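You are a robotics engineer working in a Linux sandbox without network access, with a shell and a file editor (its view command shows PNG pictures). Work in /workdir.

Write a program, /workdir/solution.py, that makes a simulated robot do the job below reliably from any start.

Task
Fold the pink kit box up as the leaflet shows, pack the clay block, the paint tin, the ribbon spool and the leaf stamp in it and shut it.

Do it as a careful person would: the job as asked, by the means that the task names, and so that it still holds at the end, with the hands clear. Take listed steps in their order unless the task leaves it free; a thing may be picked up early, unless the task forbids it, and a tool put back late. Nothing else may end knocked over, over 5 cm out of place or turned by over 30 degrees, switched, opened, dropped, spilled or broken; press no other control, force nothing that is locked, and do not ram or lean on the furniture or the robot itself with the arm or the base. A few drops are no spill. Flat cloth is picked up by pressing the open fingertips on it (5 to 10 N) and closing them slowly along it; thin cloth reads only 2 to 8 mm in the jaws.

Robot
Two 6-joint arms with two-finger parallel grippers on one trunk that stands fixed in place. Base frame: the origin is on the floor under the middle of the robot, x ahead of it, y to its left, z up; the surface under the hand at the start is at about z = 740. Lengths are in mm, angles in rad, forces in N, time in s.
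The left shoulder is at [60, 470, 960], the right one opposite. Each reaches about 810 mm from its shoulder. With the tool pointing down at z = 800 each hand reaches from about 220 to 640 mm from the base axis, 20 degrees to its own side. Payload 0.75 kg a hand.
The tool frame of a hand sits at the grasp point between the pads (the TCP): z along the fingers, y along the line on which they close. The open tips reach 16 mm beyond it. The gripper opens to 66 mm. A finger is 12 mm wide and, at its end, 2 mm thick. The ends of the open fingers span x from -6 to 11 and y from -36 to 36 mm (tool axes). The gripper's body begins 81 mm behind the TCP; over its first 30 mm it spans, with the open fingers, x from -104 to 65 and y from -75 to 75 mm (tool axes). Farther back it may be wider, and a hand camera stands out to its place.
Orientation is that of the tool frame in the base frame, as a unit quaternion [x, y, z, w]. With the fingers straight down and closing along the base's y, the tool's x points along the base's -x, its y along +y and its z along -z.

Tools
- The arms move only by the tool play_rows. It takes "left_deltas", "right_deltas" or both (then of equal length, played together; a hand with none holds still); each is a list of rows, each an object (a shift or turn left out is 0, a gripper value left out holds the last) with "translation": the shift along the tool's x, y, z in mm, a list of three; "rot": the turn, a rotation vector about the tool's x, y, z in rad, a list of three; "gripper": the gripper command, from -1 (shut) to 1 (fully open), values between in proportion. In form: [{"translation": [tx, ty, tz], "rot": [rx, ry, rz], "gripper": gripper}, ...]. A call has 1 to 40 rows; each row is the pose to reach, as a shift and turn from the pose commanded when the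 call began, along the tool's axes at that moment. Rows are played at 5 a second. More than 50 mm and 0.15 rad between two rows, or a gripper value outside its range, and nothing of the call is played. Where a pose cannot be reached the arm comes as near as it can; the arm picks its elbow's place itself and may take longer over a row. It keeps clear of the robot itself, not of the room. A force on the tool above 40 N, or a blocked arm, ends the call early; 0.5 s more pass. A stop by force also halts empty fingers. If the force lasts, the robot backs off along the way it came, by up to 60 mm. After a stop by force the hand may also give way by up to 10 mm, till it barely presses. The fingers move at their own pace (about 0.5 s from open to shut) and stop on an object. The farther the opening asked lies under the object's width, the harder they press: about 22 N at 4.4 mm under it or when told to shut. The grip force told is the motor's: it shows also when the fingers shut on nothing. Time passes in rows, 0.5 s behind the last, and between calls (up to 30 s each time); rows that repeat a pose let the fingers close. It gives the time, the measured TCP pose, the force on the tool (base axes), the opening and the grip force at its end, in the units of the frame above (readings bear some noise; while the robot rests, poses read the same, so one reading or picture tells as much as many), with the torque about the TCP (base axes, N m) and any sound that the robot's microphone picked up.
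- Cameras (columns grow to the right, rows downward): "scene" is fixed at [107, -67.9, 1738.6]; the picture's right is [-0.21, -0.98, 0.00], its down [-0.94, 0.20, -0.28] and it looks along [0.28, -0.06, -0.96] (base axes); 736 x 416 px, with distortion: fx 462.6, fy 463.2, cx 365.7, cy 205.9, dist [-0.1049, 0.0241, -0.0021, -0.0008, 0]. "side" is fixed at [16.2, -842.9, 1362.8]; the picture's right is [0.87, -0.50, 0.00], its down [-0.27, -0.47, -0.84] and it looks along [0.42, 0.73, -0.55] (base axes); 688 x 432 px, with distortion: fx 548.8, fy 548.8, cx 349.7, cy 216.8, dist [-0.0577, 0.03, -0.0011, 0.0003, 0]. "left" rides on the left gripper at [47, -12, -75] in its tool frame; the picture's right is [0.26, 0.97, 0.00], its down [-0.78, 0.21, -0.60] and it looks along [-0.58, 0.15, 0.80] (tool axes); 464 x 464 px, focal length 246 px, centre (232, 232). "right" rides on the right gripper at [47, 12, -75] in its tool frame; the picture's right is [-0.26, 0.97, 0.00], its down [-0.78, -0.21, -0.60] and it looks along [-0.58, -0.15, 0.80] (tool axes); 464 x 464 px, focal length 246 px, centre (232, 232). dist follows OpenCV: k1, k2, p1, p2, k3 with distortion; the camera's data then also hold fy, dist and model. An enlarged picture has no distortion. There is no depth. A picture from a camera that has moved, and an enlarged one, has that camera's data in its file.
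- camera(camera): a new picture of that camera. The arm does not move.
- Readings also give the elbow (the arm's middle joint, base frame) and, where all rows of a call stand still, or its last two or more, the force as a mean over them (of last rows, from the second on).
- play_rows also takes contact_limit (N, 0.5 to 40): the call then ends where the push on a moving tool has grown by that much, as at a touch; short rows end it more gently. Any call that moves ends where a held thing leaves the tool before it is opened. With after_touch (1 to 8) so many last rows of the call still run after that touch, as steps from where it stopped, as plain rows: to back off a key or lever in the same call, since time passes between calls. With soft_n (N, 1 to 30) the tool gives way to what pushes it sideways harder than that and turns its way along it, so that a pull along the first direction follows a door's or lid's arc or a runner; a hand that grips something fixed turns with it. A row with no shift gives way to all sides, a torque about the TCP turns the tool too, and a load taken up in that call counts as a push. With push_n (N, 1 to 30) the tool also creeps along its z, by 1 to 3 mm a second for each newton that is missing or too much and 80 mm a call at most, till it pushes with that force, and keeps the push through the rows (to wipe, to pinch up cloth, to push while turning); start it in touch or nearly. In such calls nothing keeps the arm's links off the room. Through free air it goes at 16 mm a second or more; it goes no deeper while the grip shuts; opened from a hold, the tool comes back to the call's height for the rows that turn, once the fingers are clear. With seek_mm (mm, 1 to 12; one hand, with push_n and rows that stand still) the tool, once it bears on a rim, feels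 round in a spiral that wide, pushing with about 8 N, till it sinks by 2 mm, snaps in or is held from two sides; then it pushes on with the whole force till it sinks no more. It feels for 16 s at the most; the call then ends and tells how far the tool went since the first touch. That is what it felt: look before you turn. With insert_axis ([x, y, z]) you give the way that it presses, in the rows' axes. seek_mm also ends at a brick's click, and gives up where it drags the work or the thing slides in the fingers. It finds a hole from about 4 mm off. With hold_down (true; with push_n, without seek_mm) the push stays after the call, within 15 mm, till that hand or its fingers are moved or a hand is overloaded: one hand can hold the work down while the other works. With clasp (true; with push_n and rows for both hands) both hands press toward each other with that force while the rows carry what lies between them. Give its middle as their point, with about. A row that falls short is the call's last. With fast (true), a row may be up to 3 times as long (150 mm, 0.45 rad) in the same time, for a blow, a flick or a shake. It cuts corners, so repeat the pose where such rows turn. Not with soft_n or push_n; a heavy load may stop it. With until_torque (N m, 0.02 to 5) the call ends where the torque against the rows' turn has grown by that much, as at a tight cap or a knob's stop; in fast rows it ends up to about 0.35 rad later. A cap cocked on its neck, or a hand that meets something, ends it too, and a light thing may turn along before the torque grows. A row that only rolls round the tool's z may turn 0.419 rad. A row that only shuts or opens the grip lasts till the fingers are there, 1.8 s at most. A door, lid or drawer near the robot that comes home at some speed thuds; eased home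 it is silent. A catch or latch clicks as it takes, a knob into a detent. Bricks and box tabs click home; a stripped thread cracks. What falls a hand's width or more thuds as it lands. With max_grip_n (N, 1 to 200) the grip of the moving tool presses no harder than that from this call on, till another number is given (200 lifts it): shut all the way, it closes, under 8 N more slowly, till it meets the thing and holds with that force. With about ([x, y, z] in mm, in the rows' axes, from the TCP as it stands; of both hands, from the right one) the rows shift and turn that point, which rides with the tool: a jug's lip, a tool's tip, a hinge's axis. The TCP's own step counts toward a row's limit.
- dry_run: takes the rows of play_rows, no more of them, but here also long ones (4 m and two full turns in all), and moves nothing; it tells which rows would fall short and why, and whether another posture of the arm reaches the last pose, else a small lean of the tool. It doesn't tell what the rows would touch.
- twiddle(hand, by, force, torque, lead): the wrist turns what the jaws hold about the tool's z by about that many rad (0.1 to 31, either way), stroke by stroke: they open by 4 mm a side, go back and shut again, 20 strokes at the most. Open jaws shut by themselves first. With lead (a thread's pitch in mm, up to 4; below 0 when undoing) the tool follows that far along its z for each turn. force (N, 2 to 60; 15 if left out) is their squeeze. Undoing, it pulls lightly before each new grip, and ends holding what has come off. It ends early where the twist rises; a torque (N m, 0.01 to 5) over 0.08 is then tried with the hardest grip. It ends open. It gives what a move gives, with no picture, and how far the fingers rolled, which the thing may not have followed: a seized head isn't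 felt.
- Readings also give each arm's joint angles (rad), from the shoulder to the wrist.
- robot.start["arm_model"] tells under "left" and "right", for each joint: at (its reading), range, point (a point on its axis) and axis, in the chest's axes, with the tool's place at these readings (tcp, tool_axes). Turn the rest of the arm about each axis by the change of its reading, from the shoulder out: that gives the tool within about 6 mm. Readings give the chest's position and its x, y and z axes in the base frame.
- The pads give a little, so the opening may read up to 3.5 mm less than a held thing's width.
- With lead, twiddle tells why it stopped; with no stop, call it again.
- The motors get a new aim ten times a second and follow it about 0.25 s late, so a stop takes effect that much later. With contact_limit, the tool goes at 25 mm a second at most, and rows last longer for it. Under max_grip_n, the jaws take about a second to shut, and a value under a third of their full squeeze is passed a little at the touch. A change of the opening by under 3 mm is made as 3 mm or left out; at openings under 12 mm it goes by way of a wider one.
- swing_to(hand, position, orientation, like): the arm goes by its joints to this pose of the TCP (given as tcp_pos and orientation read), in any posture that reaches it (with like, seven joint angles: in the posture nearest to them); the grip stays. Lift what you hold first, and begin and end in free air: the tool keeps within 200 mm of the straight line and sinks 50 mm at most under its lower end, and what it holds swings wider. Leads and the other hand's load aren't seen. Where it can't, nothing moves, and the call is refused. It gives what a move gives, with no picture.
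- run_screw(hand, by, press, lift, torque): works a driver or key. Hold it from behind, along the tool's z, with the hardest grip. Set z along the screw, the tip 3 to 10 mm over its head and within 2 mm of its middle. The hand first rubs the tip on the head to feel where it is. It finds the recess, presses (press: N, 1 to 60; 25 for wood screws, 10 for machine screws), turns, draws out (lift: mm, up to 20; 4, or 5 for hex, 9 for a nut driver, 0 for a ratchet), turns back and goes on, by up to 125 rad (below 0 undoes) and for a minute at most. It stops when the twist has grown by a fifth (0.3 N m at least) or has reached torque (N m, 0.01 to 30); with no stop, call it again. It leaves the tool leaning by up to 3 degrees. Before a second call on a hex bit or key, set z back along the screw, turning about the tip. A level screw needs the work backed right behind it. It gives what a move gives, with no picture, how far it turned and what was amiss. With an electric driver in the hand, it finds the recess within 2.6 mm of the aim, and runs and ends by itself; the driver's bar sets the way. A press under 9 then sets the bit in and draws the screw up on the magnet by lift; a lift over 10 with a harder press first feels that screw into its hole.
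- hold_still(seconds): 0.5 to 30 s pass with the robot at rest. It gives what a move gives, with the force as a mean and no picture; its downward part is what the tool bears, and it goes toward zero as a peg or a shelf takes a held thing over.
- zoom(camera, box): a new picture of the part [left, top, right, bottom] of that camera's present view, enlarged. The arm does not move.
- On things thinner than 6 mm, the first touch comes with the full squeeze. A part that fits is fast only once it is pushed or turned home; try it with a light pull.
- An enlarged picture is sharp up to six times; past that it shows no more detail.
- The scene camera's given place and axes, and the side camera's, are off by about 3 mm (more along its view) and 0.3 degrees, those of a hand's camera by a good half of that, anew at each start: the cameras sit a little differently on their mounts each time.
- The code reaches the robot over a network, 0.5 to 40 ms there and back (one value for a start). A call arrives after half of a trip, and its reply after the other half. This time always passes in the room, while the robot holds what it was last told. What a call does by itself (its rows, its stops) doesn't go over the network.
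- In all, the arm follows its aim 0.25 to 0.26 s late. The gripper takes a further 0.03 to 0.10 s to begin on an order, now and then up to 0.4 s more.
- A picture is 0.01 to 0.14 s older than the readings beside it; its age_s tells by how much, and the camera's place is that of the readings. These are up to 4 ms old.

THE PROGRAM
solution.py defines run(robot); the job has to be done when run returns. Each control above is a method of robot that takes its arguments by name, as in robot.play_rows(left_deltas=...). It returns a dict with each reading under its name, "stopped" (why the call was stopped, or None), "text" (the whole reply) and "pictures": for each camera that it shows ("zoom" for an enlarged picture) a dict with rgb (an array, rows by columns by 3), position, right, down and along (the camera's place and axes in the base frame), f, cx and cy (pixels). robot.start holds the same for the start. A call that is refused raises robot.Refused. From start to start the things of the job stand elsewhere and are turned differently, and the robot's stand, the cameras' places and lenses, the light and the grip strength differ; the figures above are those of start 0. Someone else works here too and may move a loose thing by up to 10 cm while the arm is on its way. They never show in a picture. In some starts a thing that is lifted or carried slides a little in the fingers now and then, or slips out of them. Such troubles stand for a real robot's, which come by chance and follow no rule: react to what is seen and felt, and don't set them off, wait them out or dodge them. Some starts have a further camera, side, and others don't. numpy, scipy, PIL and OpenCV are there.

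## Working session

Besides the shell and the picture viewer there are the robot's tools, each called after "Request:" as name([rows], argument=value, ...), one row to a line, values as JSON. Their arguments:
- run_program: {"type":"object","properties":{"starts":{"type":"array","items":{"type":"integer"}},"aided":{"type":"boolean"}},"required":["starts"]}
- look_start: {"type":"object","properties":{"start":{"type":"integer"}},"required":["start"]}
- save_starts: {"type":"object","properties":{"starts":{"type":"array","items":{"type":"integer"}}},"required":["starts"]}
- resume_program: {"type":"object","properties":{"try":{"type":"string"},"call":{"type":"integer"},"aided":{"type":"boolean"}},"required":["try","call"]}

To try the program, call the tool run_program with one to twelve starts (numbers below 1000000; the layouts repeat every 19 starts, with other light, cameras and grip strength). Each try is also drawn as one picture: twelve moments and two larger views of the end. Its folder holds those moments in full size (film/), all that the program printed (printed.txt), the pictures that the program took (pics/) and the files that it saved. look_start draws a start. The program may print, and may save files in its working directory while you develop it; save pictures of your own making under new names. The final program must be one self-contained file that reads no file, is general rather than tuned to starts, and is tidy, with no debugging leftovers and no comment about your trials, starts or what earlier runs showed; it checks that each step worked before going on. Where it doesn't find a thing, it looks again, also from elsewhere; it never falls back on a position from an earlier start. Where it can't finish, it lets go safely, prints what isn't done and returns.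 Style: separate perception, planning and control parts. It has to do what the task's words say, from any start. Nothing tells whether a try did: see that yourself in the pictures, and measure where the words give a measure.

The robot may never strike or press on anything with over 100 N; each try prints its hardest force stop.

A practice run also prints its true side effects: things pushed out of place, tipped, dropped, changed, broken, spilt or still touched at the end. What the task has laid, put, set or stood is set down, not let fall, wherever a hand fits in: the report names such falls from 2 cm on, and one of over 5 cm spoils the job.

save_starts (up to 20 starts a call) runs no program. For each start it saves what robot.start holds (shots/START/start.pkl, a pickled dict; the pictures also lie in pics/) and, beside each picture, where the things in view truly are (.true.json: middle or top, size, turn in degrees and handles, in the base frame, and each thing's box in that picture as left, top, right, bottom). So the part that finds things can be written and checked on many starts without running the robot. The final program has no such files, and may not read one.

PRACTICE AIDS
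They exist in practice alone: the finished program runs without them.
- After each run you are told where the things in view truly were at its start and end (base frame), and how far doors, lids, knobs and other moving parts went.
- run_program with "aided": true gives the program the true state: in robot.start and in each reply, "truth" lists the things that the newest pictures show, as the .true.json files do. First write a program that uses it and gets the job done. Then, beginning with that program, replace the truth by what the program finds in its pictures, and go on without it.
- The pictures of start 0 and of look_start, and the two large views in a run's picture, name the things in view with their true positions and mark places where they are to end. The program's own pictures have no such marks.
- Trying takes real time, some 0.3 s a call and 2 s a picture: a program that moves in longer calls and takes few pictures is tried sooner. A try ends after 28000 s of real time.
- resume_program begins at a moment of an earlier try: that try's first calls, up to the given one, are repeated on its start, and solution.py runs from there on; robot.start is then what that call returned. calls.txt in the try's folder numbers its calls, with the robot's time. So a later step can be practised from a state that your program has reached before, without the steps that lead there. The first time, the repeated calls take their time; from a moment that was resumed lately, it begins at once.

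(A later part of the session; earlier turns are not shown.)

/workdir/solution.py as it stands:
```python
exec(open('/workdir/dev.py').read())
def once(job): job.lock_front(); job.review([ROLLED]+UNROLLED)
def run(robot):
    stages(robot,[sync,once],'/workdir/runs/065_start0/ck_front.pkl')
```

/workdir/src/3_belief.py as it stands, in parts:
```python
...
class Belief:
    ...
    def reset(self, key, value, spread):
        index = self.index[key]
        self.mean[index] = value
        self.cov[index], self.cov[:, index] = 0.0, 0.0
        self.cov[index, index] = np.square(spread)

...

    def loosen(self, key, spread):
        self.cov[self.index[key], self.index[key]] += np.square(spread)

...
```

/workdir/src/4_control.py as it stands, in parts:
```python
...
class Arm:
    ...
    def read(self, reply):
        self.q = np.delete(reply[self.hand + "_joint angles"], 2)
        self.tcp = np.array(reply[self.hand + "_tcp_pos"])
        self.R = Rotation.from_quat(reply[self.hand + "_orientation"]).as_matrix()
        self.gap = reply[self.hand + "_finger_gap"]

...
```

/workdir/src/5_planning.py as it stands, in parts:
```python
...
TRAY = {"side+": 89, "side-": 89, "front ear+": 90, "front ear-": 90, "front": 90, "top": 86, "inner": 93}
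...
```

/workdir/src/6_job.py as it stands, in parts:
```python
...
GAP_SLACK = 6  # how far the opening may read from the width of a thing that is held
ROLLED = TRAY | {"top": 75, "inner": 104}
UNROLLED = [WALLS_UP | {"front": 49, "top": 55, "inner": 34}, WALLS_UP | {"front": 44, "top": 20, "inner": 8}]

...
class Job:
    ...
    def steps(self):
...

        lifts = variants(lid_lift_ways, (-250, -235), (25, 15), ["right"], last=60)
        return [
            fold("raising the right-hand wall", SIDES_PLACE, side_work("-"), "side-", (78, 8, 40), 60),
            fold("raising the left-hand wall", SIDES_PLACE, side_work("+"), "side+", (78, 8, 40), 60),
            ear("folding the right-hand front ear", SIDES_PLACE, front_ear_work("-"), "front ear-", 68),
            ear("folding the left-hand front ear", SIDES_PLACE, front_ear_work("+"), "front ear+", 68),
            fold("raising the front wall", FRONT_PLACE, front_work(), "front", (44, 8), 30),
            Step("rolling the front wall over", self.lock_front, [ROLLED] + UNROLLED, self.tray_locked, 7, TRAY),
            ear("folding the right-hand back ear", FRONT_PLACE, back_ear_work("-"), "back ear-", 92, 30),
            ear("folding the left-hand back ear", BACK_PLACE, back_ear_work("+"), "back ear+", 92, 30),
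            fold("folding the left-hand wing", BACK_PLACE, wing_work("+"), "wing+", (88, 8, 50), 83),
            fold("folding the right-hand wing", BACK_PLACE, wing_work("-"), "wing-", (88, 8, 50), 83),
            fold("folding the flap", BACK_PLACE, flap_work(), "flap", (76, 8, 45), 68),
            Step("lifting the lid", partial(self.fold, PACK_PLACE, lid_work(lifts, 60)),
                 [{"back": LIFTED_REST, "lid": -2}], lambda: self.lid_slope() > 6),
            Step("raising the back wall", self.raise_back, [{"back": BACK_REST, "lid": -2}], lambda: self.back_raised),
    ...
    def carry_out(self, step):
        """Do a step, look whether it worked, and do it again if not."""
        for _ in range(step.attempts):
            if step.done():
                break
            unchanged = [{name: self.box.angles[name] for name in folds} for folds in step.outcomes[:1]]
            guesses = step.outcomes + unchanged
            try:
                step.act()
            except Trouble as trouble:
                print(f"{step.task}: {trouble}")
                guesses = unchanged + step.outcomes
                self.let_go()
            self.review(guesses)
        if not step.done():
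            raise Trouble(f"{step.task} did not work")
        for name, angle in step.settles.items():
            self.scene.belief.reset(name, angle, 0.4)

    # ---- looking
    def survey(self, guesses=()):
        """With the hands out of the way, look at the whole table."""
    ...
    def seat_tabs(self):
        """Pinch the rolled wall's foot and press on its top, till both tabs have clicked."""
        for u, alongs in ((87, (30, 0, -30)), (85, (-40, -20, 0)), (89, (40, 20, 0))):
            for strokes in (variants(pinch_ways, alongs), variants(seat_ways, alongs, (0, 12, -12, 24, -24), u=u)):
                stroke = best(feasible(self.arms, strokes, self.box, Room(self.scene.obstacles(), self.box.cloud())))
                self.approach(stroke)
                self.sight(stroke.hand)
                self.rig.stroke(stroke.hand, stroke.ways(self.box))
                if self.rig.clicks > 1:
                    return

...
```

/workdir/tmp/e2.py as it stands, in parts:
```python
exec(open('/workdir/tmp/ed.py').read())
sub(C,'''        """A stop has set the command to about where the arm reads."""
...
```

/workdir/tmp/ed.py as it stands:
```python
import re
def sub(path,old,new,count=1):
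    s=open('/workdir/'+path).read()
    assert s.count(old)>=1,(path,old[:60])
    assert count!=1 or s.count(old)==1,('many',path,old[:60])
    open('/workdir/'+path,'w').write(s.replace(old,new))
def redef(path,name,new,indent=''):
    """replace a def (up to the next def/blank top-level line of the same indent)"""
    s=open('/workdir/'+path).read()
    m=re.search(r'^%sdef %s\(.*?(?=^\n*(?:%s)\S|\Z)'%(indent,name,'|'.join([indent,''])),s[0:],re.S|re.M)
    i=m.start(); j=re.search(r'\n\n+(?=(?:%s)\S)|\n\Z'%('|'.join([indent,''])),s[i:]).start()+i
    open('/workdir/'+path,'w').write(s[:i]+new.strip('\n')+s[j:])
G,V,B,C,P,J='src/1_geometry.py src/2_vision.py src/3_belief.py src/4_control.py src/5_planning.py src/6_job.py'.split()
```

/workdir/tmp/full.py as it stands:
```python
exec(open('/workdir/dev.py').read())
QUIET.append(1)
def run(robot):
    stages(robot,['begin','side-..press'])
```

```bash
cd /workdir; cat > tmp/e3.py <<'EOF'
exec(open('/workdir/tmp/ed.py').read())
sub(B,'''    def loosen(self, key, spread):''','''    def know(self, folds):
        """Take these folds as given; the box's place was fitted to others, and is the less certain."""
        for name, angle in folds.items():
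            self.reset(name, angle, 0.4)
            self.loosen("box", [1.5, 1.5, 0.3])

    def loosen(self, key, spread):''')
sub(J,'''        for name, angle in step.settles.items():
            self.scene.belief.reset(name, angle, 0.4)
''','''        self.scene.belief.know(step.settles)
''')
sub(J,'ROLLED = TRAY | {"top": 75, "inner": 104}','ROLLED = TRAY | {"top": 79, "inner": 100}')
sub(J,'''till both tabs have clicked."""
''','''till both tabs have clicked."""
        self.scene.belief.know(ROLLED)
        self.survey()
''')
sub(J,'self.tray_locked, 7, TRAY)','self.tray_locked, 4, TRAY)')
sub(J,'"top": 55, "inner": 34}','"top": 50, "inner": 52}')
EOF
python3 tmp/e3.py; cp tmp/full.py solution.py
```

```text
(no output)
```

Request:
run_program(starts=[0,5,6,7,8,9], aided=true)

```text
start 0: the program ran to its end; ended at 935 s after 386 calls; force stops 0; side effects: none; picture: runs/067_start0/film.png
truly, at the start (base frame, mm): pink kit box middle [307.0, -155.0, 741.0], turned 125.0 degrees; clay block middle [428.0, 95.0, 749.0], turned -58.0 degrees; pink kit box inside top [306.0, -156.0, 743.0], turned 125.0 degrees; paint tin middle [523.0, 59.0, 749.0], turned -125.0 degrees; ribbon spool middle [555.0, -169.0, 749.0], turned -138.0 degrees; leaf stamp middle [591.0, -82.0, 749.0], turned -108.0 degrees; pink kit box right front ear middle [339.0, 3.0, 741.0], turned to -0.0 degrees (shut 90.0, open 0.0); pink kit box wall top middle [424.0, -72.0, 741.0], turned to -0.0 degrees (shut 90.0, open 0.0); pink kit box inner wall middle [446.0, -56.0, 741.0], turned to 0.0 degrees (shut 90.0, open 0.0); pink kit box front wall middle [402.0, -88.0, 741.0], turned to -0.0 degrees (shut 90.0, open 0.0); pink kit box right side middle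 [243.0, -65.0, 741.0], turned to 0.0 degrees (shut 90.0, open 0.0); pink kit box left side middle [371.0, -245.0, 741.0], turned to 0.0 degrees (shut 90.0, open 0.0); pink kit box left back ear middle [277.0, -312.0, 741.0], turned to 0.0 degrees (shut 90.0, open 0.0); leaflet middle [588.0, -376.0, 873.0], turned -126.0 degrees; pink kit box left front ear middle [467.0, -177.0, 741.0], turned to -0.0 degrees (shut 90.0, open 0.0); pink kit box back wall middle [213.0, -222.0, 741.0], turned to -0.0 degrees (shut 90.0, open 0.0)
truly, at the end (base frame, mm): pink kit box middle [423.0, -9.0, 741.0], turned 157.0 degrees; clay block middle [404.0, 23.0, 752.0], turned 157.0 degrees; pink kit box inside top [422.0, -10.0, 743.0], turned 157.0 degrees; paint tin middle [438.0, -60.0, 752.0], turned -117.0 degrees; ribbon spool middle [379.0, -42.0, 752.0], turned 170.0 degrees; leaf stamp middle [475.0, 1.0, 752.0], turned -143.0 degrees; pink kit box right front ear middle [404.0, 95.0, 766.0], turned to 89.6 degrees (shut 90.0, open 0.0); pink kit box wall top middle [457.0, 73.0, 790.0], turned to 82.4 degrees (shut 90.0, open 0.0); pink kit box front wall middle [458.0, 76.0, 766.0], turned to 89.5 degrees (shut 90.0, open 0.0); pink kit box lid flap middle [454.0, 66.0, 773.0], turned to 88.1 degrees (shut 90.0, open 0.0); pink kit box inner wall middle [455.0, 70.0, 767.0], turned to 96.7 degrees (shut 90.0, open 0.0); pink kit box right side middle [343.0, 25.0, 766.0], turned to 89.6 degrees (shut 90.0, open 0.0); pink kit box right lid wing middle [346.0, 20.0, 772.0], turned to 89.1 degrees (shut 90.0, open 0.0); pink kit box left front ear middle [510.0, 51.0, 766.0], turned to 89.6 degrees (shut 90.0, open 0.0); pink kit box lid middle [420.0, -15.0, 791.0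], turned to 91.4 degrees (shut 90.0, open 0.0); leaflet middle [588.0, -376.0, 873.0], turned -126.0 degrees
truly, parts that move: pink kit box right front ear turns from 90 (shut) to 0 (open) degrees: -0 at the start, -0.3 to 99.1 on the way, 89.6 at the end; pink kit box wall top turns from 90 (shut) to 0 (open) degrees: -0 at the start, -0 to 98.2 on the way, 82.4 at the end; pink kit box inner wall turns from 90 (shut) to 0 (open) degrees: 0 at the start, 0 to 109.5 on the way, 96.7 at the end; pink kit box front wall turns from 90 (shut) to 0 (open) degrees: -0 at the start, -0.1 to 93.4 on the way, 89.5 at the end; pink kit box right side turns from 90 (shut) to 0 (open) degrees: 0 at the start, 0 to 131.9 on the way, 89.6 at the end; pink kit box left side turns from 90 (shut) to 0 (open) degrees: 0 at the start, 0 to 134.8 on the way, 89.6 at the end; pink kit box left back ear turns from 90 (shut) to 0 (open) degrees: 0 at the start, -1.4 to 172 on the way, 93.3 at the end; pink kit box left front ear turns from 90 (shut) to 0 (open) degrees: -0 at the start, -1.4 to 98.3 on the way, 89.6 at the end
finished

start 5: the program ran to its end; ended at 926 s after 397 calls; force stops 0; side effects: none; picture: runs/067_start5/film.png
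truly, at the start (base frame, mm): pink kit box middle [331.0, -135.0, 741.0], turned 140.0 degrees; clay block middle [491.0, 110.0, 749.0], turned -37.0 degrees; pink kit box inside top [330.0, -136.0, 743.0], turned 140.0 degrees; paint tin middle [553.0, 53.0, 749.0], turned -134.0 degrees; ribbon spool middle [524.0, -193.0, 749.0], turned -118.0 degrees; leaf stamp middle [597.0, -105.0, 749.0], turned -106.0 degrees; pink kit box right front ear middle [323.0, 27.0, 741.0], turned to -0.0 degrees (shut 90.0, open 0.0); pink kit box inner wall middle [441.0, -5.0, 741.0], turned to 0.0 degrees (shut 90.0, open 0.0); pink kit box wall top middle [423.0, -26.0, 741.0], turned to -0.0 degrees (shut 90.0, open 0.0); pink kit box front wall middle [406.0, -46.0, 741.0], turned to -0.0 degrees (shut 90.0, open 0.0); pink kit box right side middle [246.0, -63.0, 741.0], turned to 0.0 degrees (shut 90.0, open 0.0); leaflet middle [489.0, -474.0, 873.0], turned -128.0 degrees; pink kit box left back ear middle [340.0, -294.0, 741.0], turned to 0.0 degrees (shut 90.0, open 0.0); pink kit box left side middle [415.0, -206.0, 741.0], turned to 0.0 degrees (shut 90.0, open 0.0); pink kit box left front ear middle [491.0, -117.0, 741.0], turned to -0.0 degrees (shut 90.0, open 0.0); pink kit box back wall middle [256.0, -223.0, 741.0], turned to -0.0 degrees (shut 90.0, open 0.0)
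truly, at the end (base frame, mm): pink kit box middle [424.0, -13.0, 741.0], turned 159.0 degrees; clay block middle [403.0, 18.0, 752.0], turned -20.0 degrees; pink kit box inside top [423.0, -15.0, 743.0], turned 159.0 degrees; paint tin middle [440.0, -64.0, 752.0], turned -155.0 degrees; ribbon spool middle [377.0, -48.0, 752.0], turned -48.0 degrees; leaf stamp middle [474.0, -3.0, 752.0], turned -141.0 degrees; pink kit box right front ear middle [401.0, 90.0, 766.0], turned to 89.6 degrees (shut 90.0, open 0.0); pink kit box wall top middle [455.0, 70.0, 790.0], turned to 88.1 degrees (shut 90.0, open 0.0); leaflet middle [489.0, -474.0, 873.0], turned -128.0 degrees; pink kit box front wall middle [456.0, 73.0, 766.0], turned to 89.4 degrees (shut 90.0, open 0.0); pink kit box lid flap middle [452.0, 62.0, 773.0], turned to 88.1 degrees (shut 90.0, open 0.0); pink kit box inner wall middle [453.0, 66.0, 766.0], turned to 91.0 degrees (shut 90.0, open 0.0); pink kit box right side middle [343.0, 17.0, 766.0], turned to 89.6 degrees (shut 90.0, open 0.0); pink kit box right lid wing middle [345.0, 13.0, 772.0], turned to 88.2 degrees (shut 90.0, open 0.0); pink kit box left front ear middle [508.0, 50.0, 766.0], turned to 89.6 degrees (shut 90.0, open 0.0); pink kit box lid middle [421.0, -20.0, 791.0], turned to 91.4 degrees (shut 90.0, open 0.0)
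truly, parts that move: pink kit box right front ear turns from 90 (shut) to 0 (open) degrees: -0 at the start, -0.1 to 93.5 on the way, 89.6 at the end; pink kit box inner wall turns from 90 (shut) to 0 (open) degrees: 0 at the start, 0 to 106.9 on the way, 91 at the end; pink kit box wall top turns from 90 (shut) to 0 (open) degrees: -0 at the start, -0 to 98.1 on the way, 88.1 at the end; pink kit box front wall turns from 90 (shut) to 0 (open) degrees: -0 at the start, -0.1 to 91.6 on the way, 89.4 at the end; pink kit box right side turns from 90 (shut) to 0 (open) degrees: 0 at the start, 0 to 130.8 on the way, 89.6 at the end; pink kit box left back ear turns from 90 (shut) to 0 (open) degrees: 0 at the start, -10.9 to 172 on the way, 93.7 at the end; pink kit box left side turns from 90 (shut) to 0 (open) degrees: 0 at the start, 0 to 139.8 on the way, 89.7 at the end; pink kit box left front ear turns from 90 (shut) to 0 (open) degrees: -0 at the start, -10.9 to 93.8 on the way, 89.6 at the end
finished

start 6: the program ran to its end; ended at 976 s after 409 calls; force stops 0; side effects: none; picture: runs/067_start6/film.png
truly, at the start (base frame, mm): pink kit box middle [301.0, -93.0, 741.0], turned 125.0 degrees; clay block middle [422.0, 122.0, 749.0], turned -45.0 degrees; pink kit box inside top [300.0, -94.0, 743.0], turned 125.0 degrees; paint tin middle [507.0, 63.0, 749.0], turned -158.0 degrees; ribbon spool middle [435.0, -231.0, 749.0], turned -169.0 degrees; leaf stamp middle [621.0, -104.0, 749.0], turned -129.0 degrees; pink kit box left side middle [365.0, -183.0, 741.0], turned to 0.0 degrees (shut 90.0, open 0.0); pink kit box left back ear middle [271.0, -250.0, 741.0], turned to 0.0 degrees (shut 90.0, open 0.0); pink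 kit box left front ear middle [461.0, -116.0, 741.0], turned to -0.0 degrees (shut 90.0, open 0.0); pink kit box back wall middle [206.0, -160.0, 741.0], turned to -0.0 degrees (shut 90.0, open 0.0); pink kit box front wall middle [396.0, -26.0, 741.0], turned to -0.0 degrees (shut 90.0, open 0.0); pink kit box right front ear middle [333.0, 65.0, 741.0], turned to -0.0 degrees (shut 90.0, open 0.0); pink kit box wall top middle [418.0, -10.0, 741.0], turned to -0.0 degrees (shut 90.0, open 0.0); pink kit box right side middle [237.0, -3.0, 741.0], turned to 0.0 degrees (shut 90.0, open 0.0); leaflet middle [490.0, -468.0, 873.0], turned -142.0 degrees; pink kit box inner wall middle [440.0, 5.0, 741.0], turned to 0.0 degrees (shut 90.0, open 0.0)
truly, at the end (base frame, mm): pink kit box middle [431.0, -8.0, 741.0], turned 159.0 degrees; clay block middle [407.0, 26.0, 752.0], turned 159.0 degrees; pink kit box inside top [430.0, -10.0, 743.0], turned 159.0 degrees; paint tin middle [447.0, -55.0, 752.0], turned 150.0 degrees; ribbon spool middle [383.0, -44.0, 752.0], turned -160.0 degrees; leaf stamp middle [479.0, 0.0, 752.0], turned -142.0 degrees; pink kit box right front ear middle [409.0, 95.0, 766.0], turned to 89.6 degrees (shut 90.0, open 0.0); pink kit box wall top middle [462.0, 75.0, 790.0], turned to 89.0 degrees (shut 90.0, open 0.0); leaflet middle [490.0, -468.0, 873.0], turned -142.0 degrees; pink kit box front wall middle [464.0, 78.0, 766.0], turned to 89.4 degrees (shut 90.0, open 0.0); pink kit box lid flap middle [459.0, 67.0, 772.0], turned to 87.9 degrees (shut 90.0, open 0.0); pink kit box inner wall middle [461.0, 71.0, 766.0], turned to 90.1 degrees (shut 90.0, open 0.0); pink kit box right side middle [350.0, 23.0, 766.0], turned to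 89.6 degrees (shut 90.0, open 0.0); pink kit box right lid wing middle [353.0, 18.0, 772.0], turned to 89.2 degrees (shut 90.0, open 0.0); pink kit box left front ear middle [516.0, 54.0, 766.0], turned to 89.6 degrees (shut 90.0, open 0.0); pink kit box lid middle [428.0, -15.0, 791.0], turned to 91.6 degrees (shut 90.0, open 0.0)
truly, parts that move: pink kit box left side turns from 90 (shut) to 0 (open) degrees: 0 at the start, 0 to 140.6 on the way, 89.6 at the end; pink kit box left back ear turns from 90 (shut) to 0 (open) degrees: 0 at the start, -12.7 to 172 on the way, 93 at the end; pink kit box left front ear turns from 90 (shut) to 0 (open) degrees: -0 at the start, -12.7 to 90.8 on the way, 89.6 at the end; pink kit box back wall turns from 90 (shut) to 0 (open) degrees: -0 at the start, -0.6 to 23.5 on the way, 23.5 at the end; pink kit box front wall turns from 90 (shut) to 0 (open) degrees: -0 at the start, -0.1 to 90.7 on the way, 89.4 at the end; pink kit box right front ear turns from 90 (shut) to 0 (open) degrees: -0 at the start, -2 to 90.8 on the way, 89.6 at the end; pink kit box wall top turns from 90 (shut) to 0 (open) degrees: -0 at the start, -0 to 98.2 on the way, 89 at the end; pink kit box right side turns from 90 (shut) to 0 (open) degrees: 0 at the start, 0 to 135.3 on the way, 89.6 at the end
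finished

start 7: the program ran to its end; ended at 985 s after 420 calls; force stops 0; side effects: none; picture: runs/067_start7/film.png
truly, at the start (base frame, mm): pink kit box middle [286.0, -116.0, 741.0], turned 118.0 degrees; clay block middle [396.0, 90.0, 749.0], turned -16.0 degrees; pink kit box inside top [285.0, -117.0, 743.0], turned 118.0 degrees; paint tin middle [514.0, -10.0, 749.0], turned -152.0 degrees; ribbon spool middle [568.0, -139.0, 749.0], turned -172.0 degrees; leaf stamp middle [624.0, -59.0, 749.0], turned -100.0 degrees; pink kit box left side middle [338.0, -214.0, 741.0], turned to 0.0 degrees (shut 90.0, open 0.0); pink kit box left front ear middle [442.0, -159.0, 741.0], turned to -0.0 degrees (shut 90.0, open 0.0); pink kit box left back ear middle [236.0, -268.0, 741.0], turned to 0.0 degrees (shut 90.0, open 0.0); pink kit box front wall middle [389.0, -62.0, 741.0], turned to -0.0 degrees (shut 90.0, open 0.0); pink kit box wall top middle [413.0, -49.0, 741.0], turned to -0.0 degrees (shut 90.0, open 0.0); leaflet middle [577.0, -365.0, 873.0], turned -131.0 degrees; pink kit box inner wall middle [437.0, -37.0, 741.0], turned to 0.0 degrees (shut 90.0, open 0.0); pink kit box back wall middle [184.0, -170.0, 741.0], turned to -0.0 degrees (shut 90.0, open 0.0); pink kit box right side middle [235.0, -18.0, 741.0], turned to 0.0 degrees (shut 90.0, open 0.0); pink kit box right front ear middle [339.0, 37.0, 741.0], turned to -0.0 degrees (shut 90.0, open 0.0)
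truly, at the end (base frame, mm): pink kit box middle [409.0, -7.0, 741.0], turned 151.0 degrees; clay block middle [391.0, 27.0, 752.0], turned -29.0 degrees; pink kit box inside top [408.0, -8.0, 743.0], turned 151.0 degrees; paint tin middle [525.0, -205.0, 749.0], turned 118.0 degrees; ribbon spool middle [467.0, -268.0, 749.0], turned 67.0 degrees; leaf stamp middle [624.0, -59.0, 749.0], turned -100.0 degrees; pink kit box lid flap middle [265.0, -264.0, 842.0], turned to 75.2 degrees (shut 90.0, open 0.0); pink kit box left lid wing middle [377.0, -232.0, 810.0], turned to 90.0 degrees (shut 90.0, open 0.0); pink kit box right front ear middle [402.0, 99.0, 766.0], turned to 89.6 degrees (shut 90.0, open 0.0); pink kit box lid middle [303.0, -196.0, 792.0], turned to -3.0 degrees (shut 90.0, open 0.0); pink kit box wall top middle [452.0, 71.0, 790.0], turned to 80.0 degrees (shut 90.0, open 0.0); pink kit box right lid wing middle [234.0, -152.0, 810.0], turned to 91.0 degrees (shut 90.0, open 0.0); pink kit box front wall middle [454.0, 73.0, 766.0], turned to 89.5 degrees (shut 90.0, open 0.0); pink kit box inner wall middle [450.0, 67.0, 767.0], turned to 99.0 degrees (shut 90.0, open 0.0); pink kit box right side middle [333.0, 36.0, 766.0], turned to 88.7 degrees (shut 90.0, open 0.0); pink kit box left front ear middle [503.0, 42.0, 766.0], turned to 89.6 degrees (shut 90.0, open 0.0)
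truly, parts that move: pink kit box left side turns from 90 (shut) to 0 (open) degrees: 0 at the start, 0 to 135.1 on the way, 88.7 at the end; pink kit box left front ear turns from 90 (shut) to 0 (open) degrees: -0 at the start, -1.8 to 95.5 on the way, 89.6 at the end; pink kit box left back ear turns from 90 (shut) to 0 (open) degrees: 0 at the start, -1.8 to 172 on the way, 93.7 at the end; pink kit box front wall turns from 90 (shut) to 0 (open) degrees: -0 at the start, -0.1 to 92.4 on the way, 89.5 at the end; pink kit box wall top turns from 90 (shut) to 0 (open) degrees: -0 at the start, -0 to 98.3 on the way, 80 at the end; pink kit box inner wall turns from 90 (shut) to 0 (open) degrees: 0 at the start, 0 to 109 on the way, 99 at the end; pink kit box back wall turns from 90 (shut) to 0 (open) degrees: -0 at the start, -0.2 to 23.9 on the way, 23.9 at the end; pink kit box right side turns from 90 (shut) to 0 (open) degrees: 0 at the start, 0 to 131.8 on the way, 88.7 at the end
packing the things: the paint tin is not where it was seen
packing the things: the paint tin is not where it was seen
packing the things: the paint tin is not where it was seen
packing the things: the paint tin is not where it was seen
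packing the things: the paint tin is not where it was seen
packing the things: the paint tin is not where it was seen
packing the things: the paint tin is not where it was seen
packing the things: the paint tin is not where it was seen
packing the things: the paint tin is not where it was seen
packing the things: the paint tin is not where it was seen
packing the things: the paint tin is not where it was seen
packing the things: the paint tin is not where it was seen
packing the things: the paint tin is not where it was seen
packing the things did not work
FAILED in pack #420 t=985 box [284.5 298.1] 60.8 err [ 3.  -2.6 -0.2] wing-=93/90

start 8: the program ran to its end; ended at 934 s after 401 calls; force stops 1, the hardest at 40 N; side effects: none; picture: runs/067_start8/film.png
truly, at the start (base frame, mm): pink kit box middle [308.0, -152.0, 741.0], turned 115.0 degrees; clay block middle [473.0, 78.0, 749.0], turned -78.0 degrees; pink kit box inside top [307.0, -153.0, 743.0], turned 115.0 degrees; paint tin middle [593.0, -47.0, 749.0], turned -110.0 degrees; ribbon spool middle [630.0, -222.0, 749.0], turned -129.0 degrees; leaf stamp middle [657.0, -131.0, 749.0], turned -100.0 degrees; pink kit box right front ear middle [369.0, -3.0, 741.0], turned to -0.0 degrees (shut 90.0, open 0.0); pink kit box left side middle [355.0, -253.0, 741.0], turned to 0.0 degrees (shut 90.0, open 0.0); leaflet middle [443.0, -480.0, 873.0], turned -139.0 degrees; pink kit box left front ear middle [461.0, -204.0, 741.0], turned to -0.0 degrees (shut 90.0, open 0.0); pink kit box right side middle [262.0, -52.0, 741.0], turned to 0.0 degrees (shut 90.0, open 0.0); pink kit box front wall middle [414.0, -104.0, 741.0], turned to -0.0 degrees (shut 90.0, open 0.0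); pink kit box left back ear middle [250.0, -301.0, 741.0], turned to 0.0 degrees (shut 90.0, open 0.0); pink kit box wall top middle [438.0, -93.0, 741.0], turned to -0.0 degrees (shut 90.0, open 0.0); pink kit box inner wall middle [463.0, -81.0, 741.0], turned to 0.0 degrees (shut 90.0, open 0.0); pink kit box back wall middle [203.0, -201.0, 741.0], turned to -0.0 degrees (shut 90.0, open 0.0)
truly, at the end (base frame, mm): pink kit box middle [406.0, -11.0, 741.0], turned 149.0 degrees; clay block middle [387.0, 26.0, 752.0], turned -31.0 degrees; pink kit box inside top [405.0, -12.0, 743.0], turned 149.0 degrees; paint tin middle [420.0, -62.0, 752.0], turned -140.0 degrees; ribbon spool middle [353.0, -37.0, 752.0], turned -99.0 degrees; leaf stamp middle [733.0, -133.0, 749.0], turned -96.0 degrees; pink kit box lid flap middle [254.0, -265.0, 838.0], turned to 75.9 degrees (shut 90.0, open 0.0); pink kit box right front ear middle [402.0, 95.0, 766.0], turned to 89.6 degrees (shut 90.0, open 0.0); pink kit box left lid wing middle [367.0, -237.0, 808.0], turned to 90.1 degrees (shut 90.0, open 0.0); leaflet middle [443.0, -480.0, 873.0], turned -139.0 degrees; pink kit box lid middle [294.0, -197.0, 789.0], turned to -2.4 degrees (shut 90.0, open 0.0); pink kit box wall top middle [451.0, 65.0, 790.0], turned to 80.7 degrees (shut 90.0, open 0.0); pink kit box right lid wing middle [225.0, -152.0, 808.0], turned to 87.8 degrees (shut 90.0, open 0.0); pink kit box front wall middle [453.0, 68.0, 766.0], turned to 89.5 degrees (shut 90.0, open 0.0); pink kit box right side middle [331.0, 34.0, 766.0], turned to 88.7 degrees (shut 90.0, open 0.0); pink kit box inner wall middle [449.0, 62.0, 767.0], turned to 98.3 degrees (shut 90.0, open 0.0)
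truly, parts that move: pink kit box right front ear turns from 90 (shut) to 0 (open) degrees: -0 at the start, -0.2 to 93.3 on the way, 89.6 at the end; pink kit box left side turns from 90 (shut) to 0 (open) degrees: 0 at the start, 0 to 136.8 on the way, 88.7 at the end; pink kit box left front ear turns from 90 (shut) to 0 (open) degrees: -0 at the start, -5.3 to 92.8 on the way, 89.6 at the end; pink kit box right side turns from 90 (shut) to 0 (open) degrees: 0 at the start, 0 to 129.7 on the way, 88.7 at the end; pink kit box front wall turns from 90 (shut) to 0 (open) degrees: -0 at the start, -0.1 to 91.5 on the way, 89.5 at the end; pink kit box left back ear turns from 90 (shut) to 0 (open) degrees: 0 at the start, -5.3 to 172 on the way, 93.3 at the end; pink kit box wall top turns from 90 (shut) to 0 (open) degrees: -0 at the start, -0.4 to 98.3 on the way, 80.7 at the end; pink kit box inner wall turns from 90 (shut) to 0 (open) degrees: 0 at the start, 0 to 107.7 on the way, 98.3 at the end
raising the left-hand wall: a move ended early: stopped in row 5 (right hand): the force on the tool passed its limit at 40 N (the readings are from after the stop); the commanded pose is now the measured one
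packing the things: the leaf stamp is not in the grip
packing the things: no hand can take the leaf stamp to its place
packing the things: no hand can take the leaf stamp to its place
packing the things: no hand can take the leaf stamp to its place
packing the things: no hand can take the leaf stamp to its place
packing the things: no hand can take the leaf stamp to its place
packing the things: no hand can take the leaf stamp to its place
packing the things: no hand can take the leaf stamp to its place
packing the things: no hand can take the leaf stamp to its place
packing the things: no hand can take the leaf stamp to its place
packing the things: no hand can take the leaf stamp to its place
packing the things did not work
FAILED in pack #401 t=919 box [286.6 296.1] 59.7 err [6.1 4.3 0.7]

start 9: the program ran to its end; ended at 926 s after 387 calls; force stops 0; side effects: none; picture: runs/067_start9/film.png
truly, at the start (base frame, mm): pink kit box middle [322.0, -91.0, 741.0], turned 139.0 degrees; clay block middle [455.0, 97.0, 749.0], turned -38.0 degrees; pink kit box inside top [321.0, -92.0, 743.0], turned 139.0 degrees; paint tin middle [577.0, 16.0, 749.0], turned -161.0 degrees; ribbon spool middle [551.0, -223.0, 749.0], turned -117.0 degrees; leaf stamp middle [611.0, -95.0, 749.0], turned -103.0 degrees; leaflet middle [398.0, -483.0, 873.0], turned -144.0 degrees; pink kit box right front ear middle [316.0, 70.0, 741.0], turned to -0.0 degrees (shut 90.0, open 0.0); pink kit box inner wall middle [434.0, 37.0, 741.0], turned to 0.0 degrees (shut 90.0, open 0.0); pink kit box wall top middle [416.0, 17.0, 741.0], turned to -0.0 degrees (shut 90.0, open 0.0); pink kit box front wall middle [398.0, -4.0, 741.0], turned to -0.0 degrees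 (shut 90.0, open 0.0); pink kit box right side middle [239.0, -18.0, 741.0], turned to 0.0 degrees (shut 90.0, open 0.0); pink kit box left lid wing middle [246.0, -330.0, 741.0], turned to 0.0 degrees (shut 90.0, open 0.0); pink kit box left back ear middle [329.0, -250.0, 741.0], turned to 0.0 degrees (shut 90.0, open 0.0); pink kit box left front ear middle [482.0, -76.0, 741.0], turned to -0.0 degrees (shut 90.0, open 0.0); pink kit box left side middle [405.0, -164.0, 741.0], turned to 0.0 degrees (shut 90.0, open 0.0)
truly, at the end (base frame, mm): pink kit box middle [427.0, -11.0, 741.0], turned 159.0 degrees; clay block middle [403.0, 22.0, 752.0], turned 159.0 degrees; pink kit box inside top [426.0, -12.0, 743.0], turned 159.0 degrees; paint tin middle [445.0, -62.0, 752.0], turned 177.0 degrees; ribbon spool middle [379.0, -46.0, 752.0], turned -109.0 degrees; leaf stamp middle [482.0, 9.0, 752.0], turned -110.0 degrees; leaflet middle [398.0, -483.0, 873.0], turned -144.0 degrees; pink kit box right front ear middle [405.0, 92.0, 766.0], turned to 89.6 degrees (shut 90.0, open 0.0); pink kit box wall top middle [459.0, 72.0, 790.0], turned to 81.3 degrees (shut 90.0, open 0.0); pink kit box front wall middle [460.0, 75.0, 766.0], turned to 89.5 degrees (shut 90.0, open 0.0); pink kit box lid flap middle [456.0, 64.0, 773.0], turned to 88.1 degrees (shut 90.0, open 0.0); pink kit box inner wall middle [457.0, 68.0, 767.0], turned to 97.7 degrees (shut 90.0, open 0.0); pink kit box right side middle [346.0, 21.0, 766.0], turned to 89.6 degrees (shut 90.0, open 0.0); pink kit box right lid wing middle [349.0, 16.0, 772.0], turned to 89.3 degrees (shut 90.0, open 0.0); pink kit box left front ear middle [512.0, 51.0, 766.0], turned to 89.6 degrees (shut 90.0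, open 0.0); pink kit box lid middle [424.0, -17.0, 791.0], turned to 91.4 degrees (shut 90.0, open 0.0)
truly, parts that move: pink kit box right front ear turns from 90 (shut) to 0 (open) degrees: -0 at the start, -0.2 to 91.3 on the way, 89.6 at the end; pink kit box inner wall turns from 90 (shut) to 0 (open) degrees: 0 at the start, 0 to 107.4 on the way, 97.7 at the end; pink kit box wall top turns from 90 (shut) to 0 (open) degrees: -0 at the start, -0 to 98.3 on the way, 81.3 at the end; pink kit box front wall turns from 90 (shut) to 0 (open) degrees: -0 at the start, -0.1 to 90.9 on the way, 89.5 at the end; pink kit box right side turns from 90 (shut) to 0 (open) degrees: 0 at the start, 0 to 133 on the way, 89.6 at the end; pink kit box left lid wing turns from 90 (shut) to 0 (open) degrees: 0 at the start, 0 to 172 on the way, 89.8 at the end; pink kit box left back ear turns from 90 (shut) to 0 (open) degrees: 0 at the start, -4 to 172 on the way, 93.2 at the end; pink kit box left front ear turns from 90 (shut) to 0 (open) degrees: -0 at the start, -4 to 91.1 on the way, 89.6 at the end
finished
```

```bash
cd /workdir && cp -r src old/src_067 && wc -l src/*.py && ls runs | tail -12
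```

```text
   311 src/1_geometry.py
   196 src/2_vision.py
   296 src/3_belief.py
   240 src/4_control.py
   750 src/5_planning.py
   406 src/6_job.py
  2199 total
065_start5
065_start6
065_start7
065_start8
065_start9
066_start0
067_start0
067_start5
067_start6
067_start7
067_start8
067_start9
```

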